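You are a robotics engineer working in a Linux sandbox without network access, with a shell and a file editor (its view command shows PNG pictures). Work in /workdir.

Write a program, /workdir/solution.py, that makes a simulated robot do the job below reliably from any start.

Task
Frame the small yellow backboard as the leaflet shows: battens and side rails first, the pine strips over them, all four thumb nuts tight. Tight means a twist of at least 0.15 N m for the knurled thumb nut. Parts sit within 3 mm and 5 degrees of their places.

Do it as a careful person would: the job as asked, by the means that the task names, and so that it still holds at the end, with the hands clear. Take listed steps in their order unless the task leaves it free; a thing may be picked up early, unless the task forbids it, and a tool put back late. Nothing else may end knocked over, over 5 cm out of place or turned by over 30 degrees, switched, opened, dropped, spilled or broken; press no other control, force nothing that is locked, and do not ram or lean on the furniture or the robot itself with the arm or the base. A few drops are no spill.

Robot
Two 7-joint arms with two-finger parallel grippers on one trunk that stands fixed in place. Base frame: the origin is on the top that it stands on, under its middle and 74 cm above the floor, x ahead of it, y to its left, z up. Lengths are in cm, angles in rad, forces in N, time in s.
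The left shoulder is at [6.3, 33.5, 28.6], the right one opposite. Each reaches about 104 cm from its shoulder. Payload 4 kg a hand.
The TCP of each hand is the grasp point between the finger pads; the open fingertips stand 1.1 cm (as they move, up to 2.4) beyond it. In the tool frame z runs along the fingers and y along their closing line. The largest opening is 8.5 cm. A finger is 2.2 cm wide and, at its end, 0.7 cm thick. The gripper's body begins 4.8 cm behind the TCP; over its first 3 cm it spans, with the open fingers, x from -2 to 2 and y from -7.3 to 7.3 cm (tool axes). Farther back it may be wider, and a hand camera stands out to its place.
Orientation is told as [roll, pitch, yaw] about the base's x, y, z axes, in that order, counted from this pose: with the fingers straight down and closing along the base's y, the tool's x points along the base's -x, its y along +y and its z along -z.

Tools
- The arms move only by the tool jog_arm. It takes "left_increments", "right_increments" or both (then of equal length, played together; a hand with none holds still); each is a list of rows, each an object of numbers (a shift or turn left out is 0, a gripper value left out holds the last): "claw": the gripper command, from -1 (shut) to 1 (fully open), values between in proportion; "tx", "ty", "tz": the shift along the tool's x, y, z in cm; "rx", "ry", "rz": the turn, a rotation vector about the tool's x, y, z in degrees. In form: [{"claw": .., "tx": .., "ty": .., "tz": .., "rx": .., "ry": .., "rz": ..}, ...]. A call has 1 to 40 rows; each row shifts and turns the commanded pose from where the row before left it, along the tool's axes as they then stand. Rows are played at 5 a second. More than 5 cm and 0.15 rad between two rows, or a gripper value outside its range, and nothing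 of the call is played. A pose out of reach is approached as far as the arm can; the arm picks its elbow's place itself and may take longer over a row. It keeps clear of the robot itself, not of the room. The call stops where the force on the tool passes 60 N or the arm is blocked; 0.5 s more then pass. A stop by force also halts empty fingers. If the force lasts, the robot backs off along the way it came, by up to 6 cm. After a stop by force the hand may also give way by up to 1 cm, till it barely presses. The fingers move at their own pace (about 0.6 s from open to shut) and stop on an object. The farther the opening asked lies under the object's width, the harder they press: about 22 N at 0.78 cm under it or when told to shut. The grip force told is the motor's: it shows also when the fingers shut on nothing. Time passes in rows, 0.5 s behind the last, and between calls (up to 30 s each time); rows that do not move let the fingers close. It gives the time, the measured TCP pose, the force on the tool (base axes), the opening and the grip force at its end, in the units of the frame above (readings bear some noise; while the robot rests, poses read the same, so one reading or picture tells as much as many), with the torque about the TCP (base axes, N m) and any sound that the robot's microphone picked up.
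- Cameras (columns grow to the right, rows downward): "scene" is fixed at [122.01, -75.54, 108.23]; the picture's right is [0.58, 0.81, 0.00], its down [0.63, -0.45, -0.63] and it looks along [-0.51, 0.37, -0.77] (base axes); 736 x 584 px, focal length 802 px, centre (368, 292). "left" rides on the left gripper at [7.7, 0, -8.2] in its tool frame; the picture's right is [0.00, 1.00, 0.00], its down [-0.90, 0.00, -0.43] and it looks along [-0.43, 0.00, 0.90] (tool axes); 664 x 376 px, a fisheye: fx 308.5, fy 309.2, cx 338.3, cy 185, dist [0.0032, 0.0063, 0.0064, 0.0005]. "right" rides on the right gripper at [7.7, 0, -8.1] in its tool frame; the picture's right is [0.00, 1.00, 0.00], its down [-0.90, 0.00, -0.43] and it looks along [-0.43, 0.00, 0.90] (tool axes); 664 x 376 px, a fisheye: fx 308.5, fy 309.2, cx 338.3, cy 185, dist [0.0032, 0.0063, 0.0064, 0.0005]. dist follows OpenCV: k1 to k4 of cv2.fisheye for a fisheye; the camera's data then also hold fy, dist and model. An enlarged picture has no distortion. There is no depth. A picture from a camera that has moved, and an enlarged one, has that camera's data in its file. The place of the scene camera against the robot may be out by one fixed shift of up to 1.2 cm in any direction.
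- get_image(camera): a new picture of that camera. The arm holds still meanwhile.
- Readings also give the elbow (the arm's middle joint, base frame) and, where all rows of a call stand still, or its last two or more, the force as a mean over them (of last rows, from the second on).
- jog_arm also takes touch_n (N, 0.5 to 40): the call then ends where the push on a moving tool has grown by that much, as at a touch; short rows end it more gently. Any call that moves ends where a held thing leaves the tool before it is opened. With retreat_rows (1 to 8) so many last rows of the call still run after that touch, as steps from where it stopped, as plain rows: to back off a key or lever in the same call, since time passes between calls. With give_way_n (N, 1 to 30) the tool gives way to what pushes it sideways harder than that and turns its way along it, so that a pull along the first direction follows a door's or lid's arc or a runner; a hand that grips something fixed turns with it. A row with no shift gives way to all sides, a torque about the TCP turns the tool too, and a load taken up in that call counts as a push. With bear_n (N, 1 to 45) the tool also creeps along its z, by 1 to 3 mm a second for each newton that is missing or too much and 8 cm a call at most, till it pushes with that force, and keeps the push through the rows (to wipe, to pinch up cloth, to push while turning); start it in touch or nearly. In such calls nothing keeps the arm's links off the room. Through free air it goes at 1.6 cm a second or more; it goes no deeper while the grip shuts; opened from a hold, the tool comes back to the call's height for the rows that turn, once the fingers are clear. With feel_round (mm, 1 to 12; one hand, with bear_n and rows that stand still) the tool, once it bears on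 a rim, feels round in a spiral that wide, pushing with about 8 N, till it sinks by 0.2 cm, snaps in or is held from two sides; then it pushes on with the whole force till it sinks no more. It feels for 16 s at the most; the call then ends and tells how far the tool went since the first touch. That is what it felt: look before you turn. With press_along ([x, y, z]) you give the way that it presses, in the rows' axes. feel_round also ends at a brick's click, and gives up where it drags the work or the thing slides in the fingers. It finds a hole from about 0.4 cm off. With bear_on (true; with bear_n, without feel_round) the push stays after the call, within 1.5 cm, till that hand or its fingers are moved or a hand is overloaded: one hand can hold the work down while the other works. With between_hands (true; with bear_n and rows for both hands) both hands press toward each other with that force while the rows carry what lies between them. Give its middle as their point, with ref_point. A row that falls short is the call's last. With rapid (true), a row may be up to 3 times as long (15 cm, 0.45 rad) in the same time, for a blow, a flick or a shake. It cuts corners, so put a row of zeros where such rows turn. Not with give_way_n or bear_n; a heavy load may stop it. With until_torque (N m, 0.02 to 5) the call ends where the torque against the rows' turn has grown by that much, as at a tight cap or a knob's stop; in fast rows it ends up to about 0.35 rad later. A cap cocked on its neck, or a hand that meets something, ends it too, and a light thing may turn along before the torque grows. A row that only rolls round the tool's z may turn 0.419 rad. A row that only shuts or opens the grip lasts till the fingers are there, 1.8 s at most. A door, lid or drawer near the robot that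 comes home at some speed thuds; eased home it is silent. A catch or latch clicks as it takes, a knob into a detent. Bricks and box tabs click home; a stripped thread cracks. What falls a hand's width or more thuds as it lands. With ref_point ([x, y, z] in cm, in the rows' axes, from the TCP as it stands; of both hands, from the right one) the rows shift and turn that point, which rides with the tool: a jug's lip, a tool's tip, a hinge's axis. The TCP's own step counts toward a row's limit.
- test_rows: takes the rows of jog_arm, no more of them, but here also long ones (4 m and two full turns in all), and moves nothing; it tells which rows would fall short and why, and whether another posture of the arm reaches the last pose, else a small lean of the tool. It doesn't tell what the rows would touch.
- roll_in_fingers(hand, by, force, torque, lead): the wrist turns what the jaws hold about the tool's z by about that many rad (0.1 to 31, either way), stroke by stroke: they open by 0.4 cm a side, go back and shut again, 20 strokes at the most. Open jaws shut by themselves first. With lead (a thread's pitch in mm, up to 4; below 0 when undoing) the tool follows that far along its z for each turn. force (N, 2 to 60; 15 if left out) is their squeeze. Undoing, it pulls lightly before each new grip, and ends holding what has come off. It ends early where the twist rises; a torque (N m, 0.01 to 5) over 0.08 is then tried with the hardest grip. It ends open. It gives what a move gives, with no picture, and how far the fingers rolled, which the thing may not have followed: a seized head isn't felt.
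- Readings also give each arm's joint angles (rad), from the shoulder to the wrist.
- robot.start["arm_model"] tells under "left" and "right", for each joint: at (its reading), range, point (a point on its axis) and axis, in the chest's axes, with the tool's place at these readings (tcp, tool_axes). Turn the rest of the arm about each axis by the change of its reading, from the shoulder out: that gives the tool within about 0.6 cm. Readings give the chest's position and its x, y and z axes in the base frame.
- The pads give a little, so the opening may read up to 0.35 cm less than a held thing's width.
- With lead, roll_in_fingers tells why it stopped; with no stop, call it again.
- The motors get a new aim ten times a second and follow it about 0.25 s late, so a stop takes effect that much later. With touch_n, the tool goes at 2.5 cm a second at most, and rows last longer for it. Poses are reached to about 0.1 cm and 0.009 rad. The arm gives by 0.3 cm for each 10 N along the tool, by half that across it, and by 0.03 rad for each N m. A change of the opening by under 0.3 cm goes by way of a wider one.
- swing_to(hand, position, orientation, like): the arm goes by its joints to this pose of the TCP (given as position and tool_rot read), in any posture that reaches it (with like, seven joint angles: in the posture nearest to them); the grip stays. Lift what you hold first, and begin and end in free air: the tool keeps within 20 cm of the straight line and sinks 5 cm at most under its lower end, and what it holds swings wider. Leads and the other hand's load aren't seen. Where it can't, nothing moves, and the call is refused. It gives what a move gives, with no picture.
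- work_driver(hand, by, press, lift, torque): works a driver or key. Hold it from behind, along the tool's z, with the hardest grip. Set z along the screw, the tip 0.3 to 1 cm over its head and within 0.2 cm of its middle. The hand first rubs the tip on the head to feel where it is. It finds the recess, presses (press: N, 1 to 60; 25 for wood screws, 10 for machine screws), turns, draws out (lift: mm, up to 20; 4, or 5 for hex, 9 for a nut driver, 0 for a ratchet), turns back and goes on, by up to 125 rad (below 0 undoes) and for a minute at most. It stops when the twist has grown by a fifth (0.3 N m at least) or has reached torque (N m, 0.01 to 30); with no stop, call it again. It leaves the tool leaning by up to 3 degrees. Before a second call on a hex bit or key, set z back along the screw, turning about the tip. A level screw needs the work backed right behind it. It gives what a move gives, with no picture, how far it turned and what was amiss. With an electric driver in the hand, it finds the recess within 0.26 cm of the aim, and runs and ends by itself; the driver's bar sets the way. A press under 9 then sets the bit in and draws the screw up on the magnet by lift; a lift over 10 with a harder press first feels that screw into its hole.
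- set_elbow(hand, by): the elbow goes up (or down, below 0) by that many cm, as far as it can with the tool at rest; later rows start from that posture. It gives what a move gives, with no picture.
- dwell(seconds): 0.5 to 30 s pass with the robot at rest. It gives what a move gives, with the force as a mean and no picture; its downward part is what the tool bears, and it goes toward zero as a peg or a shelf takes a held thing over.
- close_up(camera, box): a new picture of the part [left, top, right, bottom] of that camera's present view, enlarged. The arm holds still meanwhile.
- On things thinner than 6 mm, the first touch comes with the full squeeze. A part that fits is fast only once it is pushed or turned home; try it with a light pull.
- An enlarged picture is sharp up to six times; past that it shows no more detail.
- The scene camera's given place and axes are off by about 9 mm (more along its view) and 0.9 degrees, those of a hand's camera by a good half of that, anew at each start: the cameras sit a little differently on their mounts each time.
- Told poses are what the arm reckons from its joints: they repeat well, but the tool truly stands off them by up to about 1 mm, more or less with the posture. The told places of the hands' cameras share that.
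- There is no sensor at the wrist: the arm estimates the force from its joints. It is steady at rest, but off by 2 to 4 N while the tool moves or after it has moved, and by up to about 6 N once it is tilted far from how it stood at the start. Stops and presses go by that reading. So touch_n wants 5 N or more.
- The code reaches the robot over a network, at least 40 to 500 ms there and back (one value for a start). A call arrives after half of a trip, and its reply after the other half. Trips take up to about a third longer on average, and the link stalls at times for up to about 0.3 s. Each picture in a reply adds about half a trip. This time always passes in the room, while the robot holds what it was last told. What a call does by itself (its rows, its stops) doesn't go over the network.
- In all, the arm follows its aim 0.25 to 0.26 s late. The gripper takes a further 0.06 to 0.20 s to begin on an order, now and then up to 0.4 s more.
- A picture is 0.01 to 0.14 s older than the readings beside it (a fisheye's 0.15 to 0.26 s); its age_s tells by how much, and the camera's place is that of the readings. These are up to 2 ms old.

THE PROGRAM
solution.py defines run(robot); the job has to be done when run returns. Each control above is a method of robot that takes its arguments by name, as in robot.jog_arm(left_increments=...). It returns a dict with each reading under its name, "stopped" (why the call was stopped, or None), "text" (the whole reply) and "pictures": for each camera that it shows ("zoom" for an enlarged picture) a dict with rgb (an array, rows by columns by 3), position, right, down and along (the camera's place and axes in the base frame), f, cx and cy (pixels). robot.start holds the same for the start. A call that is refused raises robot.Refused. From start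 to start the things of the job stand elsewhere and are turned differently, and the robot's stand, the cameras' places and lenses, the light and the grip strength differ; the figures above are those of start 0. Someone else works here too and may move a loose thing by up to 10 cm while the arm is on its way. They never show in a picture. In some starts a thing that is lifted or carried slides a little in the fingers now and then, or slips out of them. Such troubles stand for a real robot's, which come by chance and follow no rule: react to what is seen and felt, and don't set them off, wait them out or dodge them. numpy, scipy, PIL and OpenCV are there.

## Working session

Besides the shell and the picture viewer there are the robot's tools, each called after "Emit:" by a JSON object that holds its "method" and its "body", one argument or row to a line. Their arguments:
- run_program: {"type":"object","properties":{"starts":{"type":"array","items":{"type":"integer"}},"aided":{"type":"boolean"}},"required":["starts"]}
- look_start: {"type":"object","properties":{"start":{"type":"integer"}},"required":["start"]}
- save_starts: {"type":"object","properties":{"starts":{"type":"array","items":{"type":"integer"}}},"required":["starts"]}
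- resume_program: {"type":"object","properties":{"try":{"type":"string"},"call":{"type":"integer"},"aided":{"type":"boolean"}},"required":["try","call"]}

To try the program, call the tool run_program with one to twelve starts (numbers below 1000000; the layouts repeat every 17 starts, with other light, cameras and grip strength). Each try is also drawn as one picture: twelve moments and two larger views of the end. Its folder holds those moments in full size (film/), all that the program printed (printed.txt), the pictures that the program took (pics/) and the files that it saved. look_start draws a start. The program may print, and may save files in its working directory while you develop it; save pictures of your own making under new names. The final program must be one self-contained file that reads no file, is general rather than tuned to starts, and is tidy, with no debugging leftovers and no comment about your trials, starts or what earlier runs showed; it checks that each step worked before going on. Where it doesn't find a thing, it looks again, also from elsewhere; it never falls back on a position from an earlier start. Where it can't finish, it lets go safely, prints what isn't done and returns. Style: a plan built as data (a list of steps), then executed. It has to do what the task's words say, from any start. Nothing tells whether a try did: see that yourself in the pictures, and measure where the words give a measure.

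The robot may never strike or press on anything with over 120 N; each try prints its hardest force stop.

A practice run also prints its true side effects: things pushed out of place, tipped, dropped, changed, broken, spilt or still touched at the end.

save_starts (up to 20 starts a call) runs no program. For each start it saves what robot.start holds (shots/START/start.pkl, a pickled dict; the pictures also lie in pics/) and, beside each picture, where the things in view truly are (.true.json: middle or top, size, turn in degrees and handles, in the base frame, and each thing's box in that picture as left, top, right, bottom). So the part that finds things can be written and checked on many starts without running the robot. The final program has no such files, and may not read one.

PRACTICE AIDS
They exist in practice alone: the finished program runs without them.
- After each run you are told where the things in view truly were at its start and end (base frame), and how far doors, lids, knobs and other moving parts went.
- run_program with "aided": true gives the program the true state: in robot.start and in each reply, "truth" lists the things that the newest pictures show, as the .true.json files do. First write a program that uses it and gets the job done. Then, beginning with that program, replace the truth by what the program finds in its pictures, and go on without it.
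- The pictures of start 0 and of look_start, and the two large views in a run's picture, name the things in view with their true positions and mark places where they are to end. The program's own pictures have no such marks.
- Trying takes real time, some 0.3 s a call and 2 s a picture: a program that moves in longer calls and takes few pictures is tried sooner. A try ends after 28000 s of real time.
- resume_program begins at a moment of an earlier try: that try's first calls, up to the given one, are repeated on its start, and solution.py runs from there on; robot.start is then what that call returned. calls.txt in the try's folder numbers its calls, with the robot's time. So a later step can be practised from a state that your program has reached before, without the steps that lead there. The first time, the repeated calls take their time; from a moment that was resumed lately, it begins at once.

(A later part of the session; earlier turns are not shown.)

```bash
cd /workdir; ls; ls runs | tail -30; wc -l src/*.py dev/*.py
```

```text
dev
pics
runs
shots
solution.py
src
start0
002_start6
003_start1
004_start1
005_start1
006_start1
007_start1
008_start1
009_start11
009_start15
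009_start2
010_start17
010_start19
010_start20
010_start21
010_start22
010_start24
010_start26
010_start28
010_start29
010_start30
010_start31
010_start32
011_start35
011_start36
011_start40
011_start47
    98 src/a_head.py
   175 src/b_shapes.py
   159 src/c_vision.py
   266 src/d_find.py
   147 src/e_arm.py
   167 src/f_plan.py
   419 src/g_job.py
  1431 dev/core.py
    71 dev/dims.py
    57 dev/lib0.py
     5 dev/m.py
    15 dev/mont.py
    34 dev/off.py
    17 dev/t1.py
    20 dev/t2.py
     6 dev/t3.py
    27 dev/t4.py
     9 dev/tab.py
    69 dev/trace.py
    10 dev/x1.py
  3202 total
```

```bash
cd /workdir; cat src/a_head.py src/b_shapes.py
```

```text
"""Frames the yellow backboard: battens, side rails, pine strips, then the four thumb nuts.

The right hand does the work and its camera does the looking.  Every thing is found by fitting
the edges of its shape to pictures.  Lengths are in cm, angles in degrees unless said otherwise,
and a pose is a 4 x 4 matrix in the base frame.
"""
import functools
import itertools
from collections import namedtuple

import cv2
import numpy as np
from scipy.spatial.transform import Rotation

cv2.setNumThreads(1)

# ---------------------------------------------------------------- the kit and the plan

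Kind = namedtuple('Kind', 'size dowel_holes stud_holes')
KINDS = {
    'batten': Kind((28.0, 2.4, 1.8), 6.0, 12.8),
    'side rail': Kind((15.1, 2.4, 1.8), 4.0, None),
    'short strip': Kind((20.0, 2.4, 1.2), 4.0, 8.8),
    'long strip': Kind((23.1, 2.4, 1.2), 6.0, None),
    'nut': Kind((2.52, 2.52, 1.2), None, None),
}
BACKBOARD_SIZE = (28.0, 20.0, 0.9)
WORK_BOARD_SIZE = (80.0, 32.0, 0.9)
DOWEL_TOP, STUD_TOP = 2.9, 4.15     # over the backboard's face

# One step for each part, in the leaflet's order: the middle of its place and its turn, in the
# frame of the backboard's face.
Step = namedtuple('Step', 'kind x y z turn')
PLAN = (
    [Step('batten', 0.0, y, 0.9, 0) for y in (8.8, -8.8)]
    + [Step('side rail', x, 0.0, 0.9, 90) for x in (-12.8, 12.8)]
    + [Step('short strip', x, 0.0, 2.4, 90) for x in (-12.8, 12.8)]
    + [Step('long strip', 0.0, y, 2.4, 0) for y in (8.8, -8.8)]
    + [Step('nut', x, y, 3.6, 0) for y in (8.8, -8.8) for x in (-12.8, 12.8)]
)


# ---------------------------------------------------------------- poses

def frame(rotation=None, place=(0, 0, 0)):
    pose = np.eye(4)
    if rotation is not None:
        pose[:3, :3] = rotation
    pose[:3, 3] = place
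    return pose


def shift(x=0.0, y=0.0, z=0.0):
    return frame(place=(x, y, z))


def turn(axis, degrees):
    pose = np.eye(4)
    a, b = {'x': (1, 2), 'y': (2, 0), 'z': (0, 1)}[axis]
    cos, sin = np.cos(np.radians(degrees)), np.sin(np.radians(degrees))
    pose[a, a], pose[a, b], pose[b, a], pose[b, b] = cos, -sin, sin, cos
    return pose


def invert(pose):
    return np.linalg.inv(pose)


def apply(pose, points):
    return np.asarray(points) @ pose[:3, :3].T + pose[:3, 3]


def from_twist(twist):
    """The pose of a shift and a rotation vector (rad)."""
    return frame(cv2.Rodrigues(np.array(twist[3:], float))[0], twist[:3])


def to_twist(pose):
    return np.r_[pose[:3, 3], Rotation.from_matrix(pose[:3, :3]).as_rotvec()]


def heading(pose):
    return np.degrees(np.arctan2(pose[1, 0], pose[0, 0]))


def tilt(pose):
    """The angle between the pose's z axis and the vertical, whichever end is up."""
    return np.degrees(np.arccos(min(1.0, abs(pose[2, 2]))))


def nearest_twin(pose, other):
    """The pose, or the same turned half round its z axis, whichever is nearer to the other."""
    return pose if pose[:3, 0] @ other[:3, 0] >= 0 else pose @ turn('z', 180)


def norm(vector):
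    return float(np.linalg.norm(vector))


# ---------------------------------------------------------------- shapes

SIDE, END, HOLE, ROUND = range(4)
SIGNS = np.array(list(itertools.product((-1, 1), repeat=3)))


class Shape:
    """A rigid thing: its edges, its upright rods, and the boxes that it fills.

    An edge row holds a point, its tangent, the normals of the two faces and the edge's sort.
    """

    def __init__(self):
        self.edges = np.zeros((0, 13))
        self.rods = []
        self.boxes = []
        self.core = np.zeros((1, 3))

    def add_edges(self, points, tangent, first, second, sort):
        columns = [np.broadcast_to(c, points.shape) for c in (points, tangent, first, second)]
        self.edges = np.vstack([self.edges, np.column_stack(columns + [np.full(len(points), sort)])])

    def add_box(self, size, z=0.0):
        half, axes = np.array(size) / 2, np.eye(3)
        self.boxes.append((shift(z=z), half))
        for along, a, b in ((0, 1, 2), (1, 0, 2)):
            count = int(np.clip(size[along] / 0.6, 7, 40))
            spread = (np.arange(count) + 0.5) / count * 2 - 1
            for sign_a, sign_b in itertools.product((-1, 1), repeat=2):
                first, second = sign_a * axes[a], sign_b * axes[b]
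                points = (spread[:, None] * axes[along] + first + second) * half + (0, 0, z)
                self.add_edges(points, axes[along], first, second, (SIDE, END)[along])

    def add_circle(self, centre, radius, face, sort, count=12):
        angle = np.arange(count) * 2 * np.pi / count
        out = np.c_[np.cos(angle), np.sin(angle), 0 * angle]
        face = np.array([0, 0, face])
        self.add_edges(centre + radius * out, np.cross((0, 0, 1), out), face,
                       face if sort == HOLE else out, sort)

    def add_peg(self, x, y, radius, top, tip_radius):
        self.rods.append((x, y, radius, 0.1, top - 0.2))
        self.add_circle(np.array([x, y, top]), tip_radius, 1, ROUND, 8)
        self.boxes.append((shift(x, y, top / 2), np.array([0.75 * radius, 0.75 * radius, top / 2])))

    def joined(self, other, pose):
        """This shape with another one fixed to it at a pose that is not tilted."""
        whole = Shape()
        moved = other.edges.copy()
        moved[:, :12] = (moved[:, :12].reshape(-1, 3) @ pose[:3, :3].T).reshape(-1, 12)
        moved[:, :3] += pose[:3, 3]
        x, y, z = pose[:3, 3]
        whole.edges = np.vstack([self.edges, moved])
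        whole.rods = self.rods + [(x, y, r, z + low, z + high) for _, _, r, low, high in other.rods]
        whole.boxes = self.boxes + other.boxes_at(pose)
        return whole

    def boxes_at(self, pose):
        return [(pose @ place, half) for place, half in self.boxes]

    def outline(self, eye):
        """Points, tangents and sorts of the edges that face an eye given in the shape's frame."""
        sight = eye - self.edges[:, :3]
        sight /= np.linalg.norm(sight, axis=1)[:, None]
        facing = np.maximum((sight * self.edges[:, 6:9]).sum(1), (sight * self.edges[:, 9:12]).sum(1))
        rows = [self.edges[facing > np.where(self.edges[:, 12] == HOLE, 0.3, 0.02)][:, [0, 1, 2, 3, 4, 5, 12]]]
        for x, y, radius, low, high in self.rods:
            away = eye[:2] - (x, y)
            if norm(away) > 3 * radius:
                angles = np.arctan2(away[1], away[0]) + np.array([-1, 1]) * np.arccos(radius / norm(away))
                rows.append([(x + radius * np.cos(a), y + radius * np.sin(a), z, 0, 0, 1, ROUND)
                             for a in angles for z in np.linspace(low, high, 3 + int(1.5 * (high - low)))])
        rows = np.vstack(rows)
        return rows[:, :3], rows[:, 3:6], rows[:, 6].astype(int)


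def bar_shape(kind):
    shape = Shape()
    shape.add_box(kind.size)
    shape.core = np.linspace(-0.45, 0.45, 15)[:, None] * (kind.size[0], 0, 0)
    for x, radius in ((kind.dowel_holes, 0.46), (kind.stud_holes, 0.375)):
        for sign, face in itertools.product((-1, 1), repeat=2) if x else ():
            shape.add_circle(np.array([sign * x, 0, face * kind.size[2] / 2]), radius, face, HOLE, 16)
    return shape


def nut_shape(radius=1.25, collar=0.68, step=-0.25):
    """A knurled disc on a collar."""
    shape = Shape()
    for r, low, high in ((radius, step, 0.6), (collar, -0.6, step)):
        half = np.array([0.92 * r, 0.39 * r, (high - low) / 2])
        shape.boxes += [(shift(z=(low + high) / 2) @ turn('z', angle), half) for angle in (0, 45, 90, 135)]
        shape.rods.append((0, 0, r, low + 0.12, high - 0.12))
        shape.add_circle(np.array([0, 0, low]), r, -1, ROUND, int(24 * r))
    shape.add_circle(np.array([0, 0, 0.6]), radius, 1, ROUND, 40)
    for face in (-1, 1):
        shape.add_circle(np.array([0, 0, 0.6 * face]), 0.33, face, HOLE, 16)
    return shape


def board_shape(size, pegs=False):
    """A board whose frame lies in the middle of its upper face."""
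    shape = Shape()
    shape.add_box(size, -size[2] / 2)
    if pegs:
        for a, b in itertools.product((-1, 1), repeat=2):
            shape.add_peg(6.0 * a, 8.8 * b, 0.4, DOWEL_TOP, 0.29)
            shape.add_peg(12.8 * a, 4.0 * b, 0.4, DOWEL_TOP, 0.29)
            shape.add_peg(12.8 * a, 8.8 * b, 0.3, STUD_TOP, 0.2)
    return shape


SHAPES = {name: nut_shape() if name == 'nut' else bar_shape(kind) for name, kind in KINDS.items()}
BACKBOARD = board_shape(BACKBOARD_SIZE, pegs=True)
WORK_BOARD = board_shape(WORK_BOARD_SIZE)


class Thing:
    """A shape at a pose, with how well the pictures bear it out."""

    def __init__(self, kind, shape, pose, score=0.0):
        self.kind, self.shape, self.pose, self.score = kind, shape, pose, score

    @property
    def place(self):
        return self.pose[:3, 3]

    def boxes(self):
        return self.shape.boxes_at(self.pose)


class Boxes:
    """Boxes, each a pose and half sizes, packed for quick tests of many points."""

    def __init__(self, boxes):
        self.into = invert(np.reshape([pose for pose, _ in boxes], (-1, 4, 4)))[:, :3].astype(np.float32)
        self.halves = np.array([half for _, half in boxes], np.float32).reshape(-1, 3, 1)

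    def local(self, points):
        """The points in each box's axes, by box, axis and point."""
        points = np.vstack([np.transpose(points), np.ones(len(points))]).astype(np.float32)
        return (self.into.reshape(-1, 4) @ points).reshape(-1, 3, points.shape[1])

    def clearance(self, points):
        """The least gap between the points and the boxes, below 0 if a point lies inside."""
        return float((np.abs(self.local(points)) - self.halves).max(axis=1).min(initial=np.inf))

    def hide(self, eye, points):
        """Which of the points are hidden from the eye."""
        start = self.local([eye])
        ray = self.local(points) - start + 1e-6
        near, far = (0.04 - self.halves - start) / ray, (self.halves - 0.04 - start) / ray
        enter, leave = np.minimum(near, far).max(axis=1), np.maximum(near, far).min(axis=1)
        return ((enter < leave) & (enter < 1) & (leave > 0)).any(axis=0)


def finger_reach(opening):
    """How far the fingertips stand beyond the TCP."""
    return float(np.interp(opening, (2.4, 3.3, 5.0, 7.0, 8.5), (2.4, 2.33, 2.08, 1.6, 1.08)))


def gripper_boxes(opening):
    """The fingers, the gripper's body, the wrist and the camera, in the tool frame."""
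    tip, inner = finger_reach(opening), opening / 2
    boxes = []
    for side in (-1, 1):
        for low, high, thick in ((0, 1.2, 0.8), (1.2, 2.6, 1.3), (2.6, 4.2, 2.0), (4.2, 7.2, 3.4)):
            boxes.append((shift(0, side * (inner + thick / 2), tip - (low + high) / 2),
                          np.array([1.1 if low < 4 else 1.9, thick / 2, (high - low) / 2])))
    boxes.append((shift(z=-6.3), np.array([2.0, 6.3 + opening / 8.5, 1.5])))
    boxes.append((shift(z=-20.0), np.array([4.2, 4.6, 12.2])))
    boxes.append((shift(7.9, 0, -10.6), np.array([2.2, 2.6, 2.4])))
    return boxes
```

```bash
cd /workdir; cat src/e_arm.py src/f_plan.py
```

```text
# ---------------------------------------------------------------- the right arm

DOWN = turn('y', 180)
SHOULDER, HAND_LENGTH = np.array([6.0, -33.0, 28.6]), 31.0
NEAREST, FARTHEST = 26.0, 72.5      # from the shoulder to the wrist
CAMERA = np.array([7.7, 0.0, -8.2])
WIDE_OPEN, TIP = 8.5, finger_reach(0)
WIDE, TALL, CLOSE = (188, 0, 488, 260), (200, 0, 476, 340), (268, 130, 408, 310)    # parts of the picture


class Setback(Exception):
    """An attempt has failed, and another may follow."""


def tool_pose(place, yaw, lean=0.0, roll=0.0):
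    return frame(place=place) @ turn('z', yaw) @ turn('y', lean) @ turn('x', roll) @ DOWN


def posture(poses):
    """For tool poses: the wrist's range and bearing from the shoulder, the tool's height, its yaw
    from that bearing (0 to 360, as the last joint turns), its lean and roll, and the arm's span."""
    poses = np.reshape(poses, (-1, 4, 4))
    wrist = poses[:, :3, 3] - HAND_LENGTH * poses[:, :3, 2] - SHOULDER
    bearing = np.degrees(np.arctan2(wrist[:, 1], wrist[:, 0]))
    axes = poses @ DOWN
    yaw, lean, roll = np.degrees([np.arctan2(axes[:, 1, 0], axes[:, 0, 0]), np.arcsin(np.clip(-axes[:, 2, 0], -1, 1)),
                                  np.arctan2(axes[:, 2, 1], axes[:, 2, 2])])
    return np.c_[np.hypot(wrist[:, 0], wrist[:, 1]), bearing, poses[:, 2, 3], (yaw - bearing) % 360, lean, roll,
                 np.linalg.norm(wrist, axis=1)]


def in_reach(poses, margin=0.0):
    _, _, _, yaw, lean, roll, span = posture(poses).T
    return ((span > NEAREST + margin) & (span < FARTHEST - margin) & (abs(yaw - 180) < 155)
            & (lean > -35) & (lean < 66) & (abs(roll) < 52))


def drawn_in(pose):
    """The pose, shifted level toward the shoulder if it lies beyond reach."""
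    radius, bearing, *_, span = posture(pose)[0]
    excess = max(0.0, span - FARTHEST) * span / radius
    return frame(place=-excess * turn('z', bearing)[:3, 0]) @ pose


def between(start, end, shares):
    """Poses on the way from one to another; the wrist goes round the shoulder."""
    first, last = posture([start, end])
    poses = []
    for share in shares:
        radius, bearing, height, yaw, lean, roll, _ = first + share * (last - first)
        pose = tool_pose((0, 0, height), yaw + bearing, lean, roll)
        pose[:2, 3] = SHOULDER[:2] + radius * turn('z', bearing)[:2, 0] + HAND_LENGTH * pose[:2, 2]
        poses.append(pose)
    return poses


def rows_between(start, end, step, swing=0.14):
    """Rows that ease in and out, none of them longer than `step` or turning more than `swing` rad."""
    count = 1
    while True:
        speeds = np.minimum(3, np.minimum(np.arange(count), np.arange(count)[::-1]) + 1)
        poses = between(start, end, np.r_[0, np.cumsum(speeds)] / speeds.sum())
        twists = np.array([to_twist(invert(a) @ b) for a, b in zip(poses, poses[1:])])
        excess = max(np.linalg.norm(twists[:, :3], axis=1).max() / step,
                     np.linalg.norm(twists[:, 3:], axis=1).max() / swing)
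        if excess <= 1:
            twists[:, 3:] = np.degrees(twists[:, 3:])
            return [dict(zip(('tx', 'ty', 'tz', 'rx', 'ry', 'rz'), map(float, twist))) for twist in twists]
        count = max(count + 1, int(count * excess * 0.9))


def claw(opening):
    return float(np.clip(2 * opening / WIDE_OPEN - 1, -1, 1))


class Hand:
    """The right hand: its readings, its moves and its camera."""

    def __init__(self, robot):
        self.robot, self.readings = robot, dict(robot.start)
        self.mount = np.eye(4)
        self.holding = False

    def pose_of(self, side):
        rotation = Rotation.from_euler('xyz', self.readings[side + '_tool_rot']).as_matrix()
        return frame(rotation, self.readings[side + '_position']) @ DOWN

    @property
    def pose(self):
        return self.pose_of('right')

    @property
    def opening(self):
        return self.readings['right_opening']

    def call(self, control, **arguments):
        """Runs a control; returns whether it ended at the touch or twist that was asked for."""
        reply = getattr(self.robot, control)(**arguments)
        self.readings.update(reply)
        stopped = reply.get('stopped') or ''
        if 'left the tool' in stopped:
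            if self.holding:
                self.holding = False
                raise Setback('the part slipped out of the fingers')
            return self.call(control, **arguments) if control != 'jog_arm' else False
        if stopped and 'asked' not in stopped and 'feel_round' not in arguments:
            raise Setback(stopped)
        return bool(stopped)

    def jog(self, rows, **options):
        return any(self.call('jog_arm', right_increments=rows[i:i + 40], **options) for i in range(0, len(rows), 40))

    def move(self, *poses, step=None, opening=None, **options):
        """Goes through the poses; returns whether a touch ended the move."""
        step = step or (2.5 if self.holding else 4.5)
        route = [self.pose, *poses]
        rows = [row for start, end in zip(route, route[1:]) for row in rows_between(start, end, step)]
        if opening is not None:
            rows[0]['claw'] = claw(opening)
        return self.jog(rows, **options)

    def settle(self, goal, lever, tolerance=0.05):
        """Corrects the pose till points at the lever's length from the TCP are within tolerance."""
        for _ in range(5):
            error = to_twist(invert(self.pose) @ goal)
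            if norm(error[:2]) + lever * abs(error[5]) < tolerance and abs(error[2]) < 0.15:
                break
            self.jog(rows_between(self.pose, goal, 1.0) + [{}])

    def can_follow(self, *poses):
        route = [self.pose, *poses]
        rows = [row for start, end in zip(route, route[1:]) for row in rows_between(start, end, 15, 0.7)]
        return 'fall short' not in self.robot.test_rows(right_increments=rows[:40])['text']

    def set_opening(self, opening):
        self.jog([{'claw': claw(opening)}, {}])

    def let_go(self, opening):
        self.holding = False
        self.set_opening(opening)

    def look(self, box):
        self.jog([{}])
        picture = self.robot.close_up(camera='right', box=list(box))['pictures']['zoom']
        return View(picture, self.pose, self.opening, self.mount)


# ---------------------------------------------------------------- planning grasps and landings

Style = namedtuple('Style', 'offset spin skew lean roll')
Grasp = namedtuple('Grasp', 'cost pose opening width held direct')

TABLE = (shift(50, 0, -5), np.array([200.0, 200.0, 5.0]))
ROBOT = [(shift(*SHOULDER[:2], 16) @ turn('z', angle), np.array([4.8, 3.0, 16.0])) for angle in (0, 60, 120)] \
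    + [(shift(z=20) @ turn('z', angle), np.array([5.5, 3.4, 20.0])) for angle in (0, 60, 120)]


def surface(boxes, spacings):
    """Points spread over the faces of the boxes."""
    points = []
    for (pose, half), spacing in zip(boxes, spacings):
        axes = [np.linspace(-1, 1, int(np.ceil(2 * h / spacing)) + 1) for h in half]
        grid = np.stack(np.meshgrid(*axes), -1).reshape(-1, 3)
        points.append(apply(pose, grid[np.abs(grid).max(axis=1) == 1] * half))
    return np.vstack(points)


@functools.lru_cache(None)
def gripper_points(opening):
    return surface(gripper_boxes(opening), [0.75, 0.8, 1.2, 2.0] * 2 + [2.2, 5.0, 2.5])


def part_points(part):
    """Points on the part's edges, in its own frame."""
    return part.shape.edges[::2, :3]


def levelled(part, held):
    """The tool's lean and roll that bring a held part nearest to lying flat, and what is left."""
    up = (DOWN @ held)[:3, 2]
    if part.kind == 'nut':
        lean = (np.degrees(np.arctan2(-up[0], up[2])) + 165) % 360 - 165
        roll = np.degrees(np.arcsin(up[1]))
    else:
        up = up * np.sign(up[2] + 1e-9)
        lean, roll = np.degrees(np.arcsin(-up[0])), np.degrees(np.arctan2(up[1], up[2]))
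    possible = np.clip((lean, roll), (-30, -45), (60, 45))
    return *possible, norm(possible - (lean, roll))


def grip_frame(part):
    """A frame in the part with z upward and y the way to close on it; its width and its height."""
    if part.kind == 'nut':
        up = part.pose[:3, 2] * np.sign(part.pose[2, 2] + 1e-9)
        level = np.cross((0, 0, 1), up) if tilt(part.pose) > 1 else np.cross(up, (1, 0, 0))
        level = level / norm(level)
        return frame(np.column_stack([np.cross(level, up), level, up]), apply(part.pose, (0, 0, 0.175))), 2.5, 0.85
    quarter = max(range(4), key=lambda k: (part.pose @ turn('x', 90 * k))[2, 2])
    _, width, height = KINDS[part.kind].size
    return (part.pose @ turn('x', 90 * quarter), *((height, width) if quarter % 2 else (width, height)))


@functools.lru_cache(None)
def grip_styles(kind, flat, height):
    """Ways to meet a part: their costs, and the tool's poses in the part's grip frame.

    The second pose is the one that the fingers square the part up to as they close.
    """
    if kind == 'nut':
        styles = [Style(0, spin, 0, lean, 0)
                  for spin in range(0, 360, 15 if flat else 180) for lean in range(-90, 91, 10)]
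    else:
        offsets = [x for x in range(-8, 9, 2) if abs(x) <= KINDS[kind].size[0] / 2 - 2.5]
        styles = [Style(*style) for style in itertools.product(
            offsets, (0, 180), range(-60, 61, 10), range(-20, 61, 10), (-10, 0, 10))]

    def pose(x, spin, skew, lean, roll):
        if kind == 'nut':
            return tool_pose((0, 0, 0), spin, lean) @ shift(z=0.525 - TIP)
        rise = 1.1 * abs(np.sin(np.radians(lean))) + 1.2 * abs(np.sin(np.radians(roll)))
        return tool_pose((x, 0, 0.25 + rise - height / 2), spin + skew, lean, roll) @ shift(z=-TIP)

    costs = np.abs(styles) @ (1 / 4, 0, 1 / 10, 1 / 25, 1 / 8)
    return (styles, costs, np.array([pose(*style) for style in styles]),
            np.array([pose(*style._replace(skew=0, roll=0)) for style in styles]))


def approach(pose, distance):
    """The pose, raised in the plane of the fingers."""
    up = np.array([0, 0, 1]) - pose[2, 1] * pose[:3, 1]
    return frame(place=distance * up / norm(up)) @ pose


def lookout(pose):
    """Where the hand stands to look at a part that it is about to take."""
    return drawn_in(shift(z=2.0) @ pose @ shift(z=-11.0))


def roomiest(pose, up, across, width, supports, obstacles):
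    """The best (ease, opening, shift upward) for a grasp, or None if the fingers have no room."""
    options = []
    for margin in (0.9, 0.6, 0.35):
        opening = round(min(WIDE_OPEN, across + 2 * margin), 1)
        points = apply(pose, np.vstack([gripper_points(opening), gripper_points(round(width, 1))]))
        lift = next((lift for lift in (0, 0.15, 0.3, 0.45) if supports.clearance(points + lift * up) > 0.13), None)
        if lift is not None:
            room = min(obstacles.clearance(points + height * up) for height in (lift, lift + 1.5))
            if room > 0.05:
                options.append((min(room, margin, 0.6) - lift, opening, lift * up))
                if options[-1][0] >= 0.6:
                    break
    return max(options, key=lambda option: option[0], default=None)


def plan_grasps(part, supports, obstacles, present):
    """Yields grasps that are in reach and clear of everything else, the cheapest first.

    A direct grasp holds the part fit to be put in its place; any other only fetches it.
    """
    base, width, height = grip_frame(part)
    styles, costs, poses, squared = grip_styles(part.kind, tilt(part.pose) < 15, height)
    if height > width:
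        base = base @ shift(z=0.9)
    poses, helds = base @ poses, invert(base @ squared) @ part.pose
    if part.kind == 'nut':
        direct = [part.pose[2, 2] > 0.99 and style.lean == 0 for style in styles]
    else:
        direct = [height < width and abs(x) <= 2 and abs(lean) <= 10 and skew == roll == 0
                  for x, _, skew, lean, roll in styles]
    costs = costs + 2 * np.logical_not(direct) + abs(posture(poses)[:, 3] - posture(present)[0, 3]) / 500
    waiting = []
    for index in sorted(np.nonzero(in_reach(poses))[0], key=lambda i: costs[i])[:600]:
        while waiting and waiting[0].cost <= costs[index]:
            yield waiting.pop(0)
        pose, held, skew = poses[index], helds[index], np.radians(styles[index].skew)
        up = -pose[:3, 2] if part.kind == 'nut' else base[:3, 2]
        best = roomiest(pose, up, (width + 2.2 * abs(np.sin(skew))) / np.cos(skew), width, supports, obstacles)
        if best:
            ease, opening, lift = best
            pose, held = frame(place=lift) @ pose, frame(place=-lift @ pose[:3, :3]) @ held
            sweeps = skew and obstacles.clearance(apply(pose @ held, part_points(part))) < 0
            cost = costs[index] + 5 * (0.6 - ease) + 1.5 * sweeps + levelled(part, held)[2] / 8
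            waiting = sorted(waiting + [Grasp(cost, pose, opening, width, held, direct[index])],
                             key=lambda grasp: grasp.cost)
    yield from waiting


def plan_landings(part, held, width, work_board, obstacles, present):
    """Yields tool poses that lay a held part on a free spot of the work board, handy to take it from."""
    lean, roll, _ = levelled(part, held)
    own = apply(held, part_points(part))
    points = np.vstack([own, gripper_points(round(width + 1.6, 1))])
    half = np.array(WORK_BOARD_SIZE[:2]) / 2
    spots = apply(work_board.pose, [(x, y, 0) for x in np.arange(-half[0], half[0], 1.5)
                                    for y in np.arange(-half[1] + 2.5, half[1] - 2, 1.5)])
    spots = np.array([frame(place=spot) for spot in spots])
    spots = spots[in_reach(spots @ tool_pose((0, 0, 2.6), 200), 3.5)]
    poses = []
    for yaw in range(0, 360, 15):
        pose = tool_pose((0, 0, 0), yaw, lean, roll)
        poses.append(spots @ shift(*-(pose @ held)[:2, 3], 0.12 - apply(pose, points)[:, 2].min()) @ pose)
    poses = np.concatenate(poses)
    poses = poses[in_reach(poses, 1.0)]
    costs = (np.linalg.norm((poses @ held - present @ held)[:, :2, 3], axis=1) / 12
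             + abs(posture(poses)[:, 3] - posture(present)[0, 3]) / 60)
    poses, onto_board = poses[np.argsort(costs)], invert(work_board.pose)
    for room in (2.8, 2.0, 1.2):
        for pose in poses:
            lying = apply(pose, own[::3])
            if ((abs(apply(onto_board, lying)[:, :2]) < half - 0.4 * room).all()
                    and obstacles.clearance(lying) > room and obstacles.clearance(apply(pose, points)) > 0.6):
                yield pose
```

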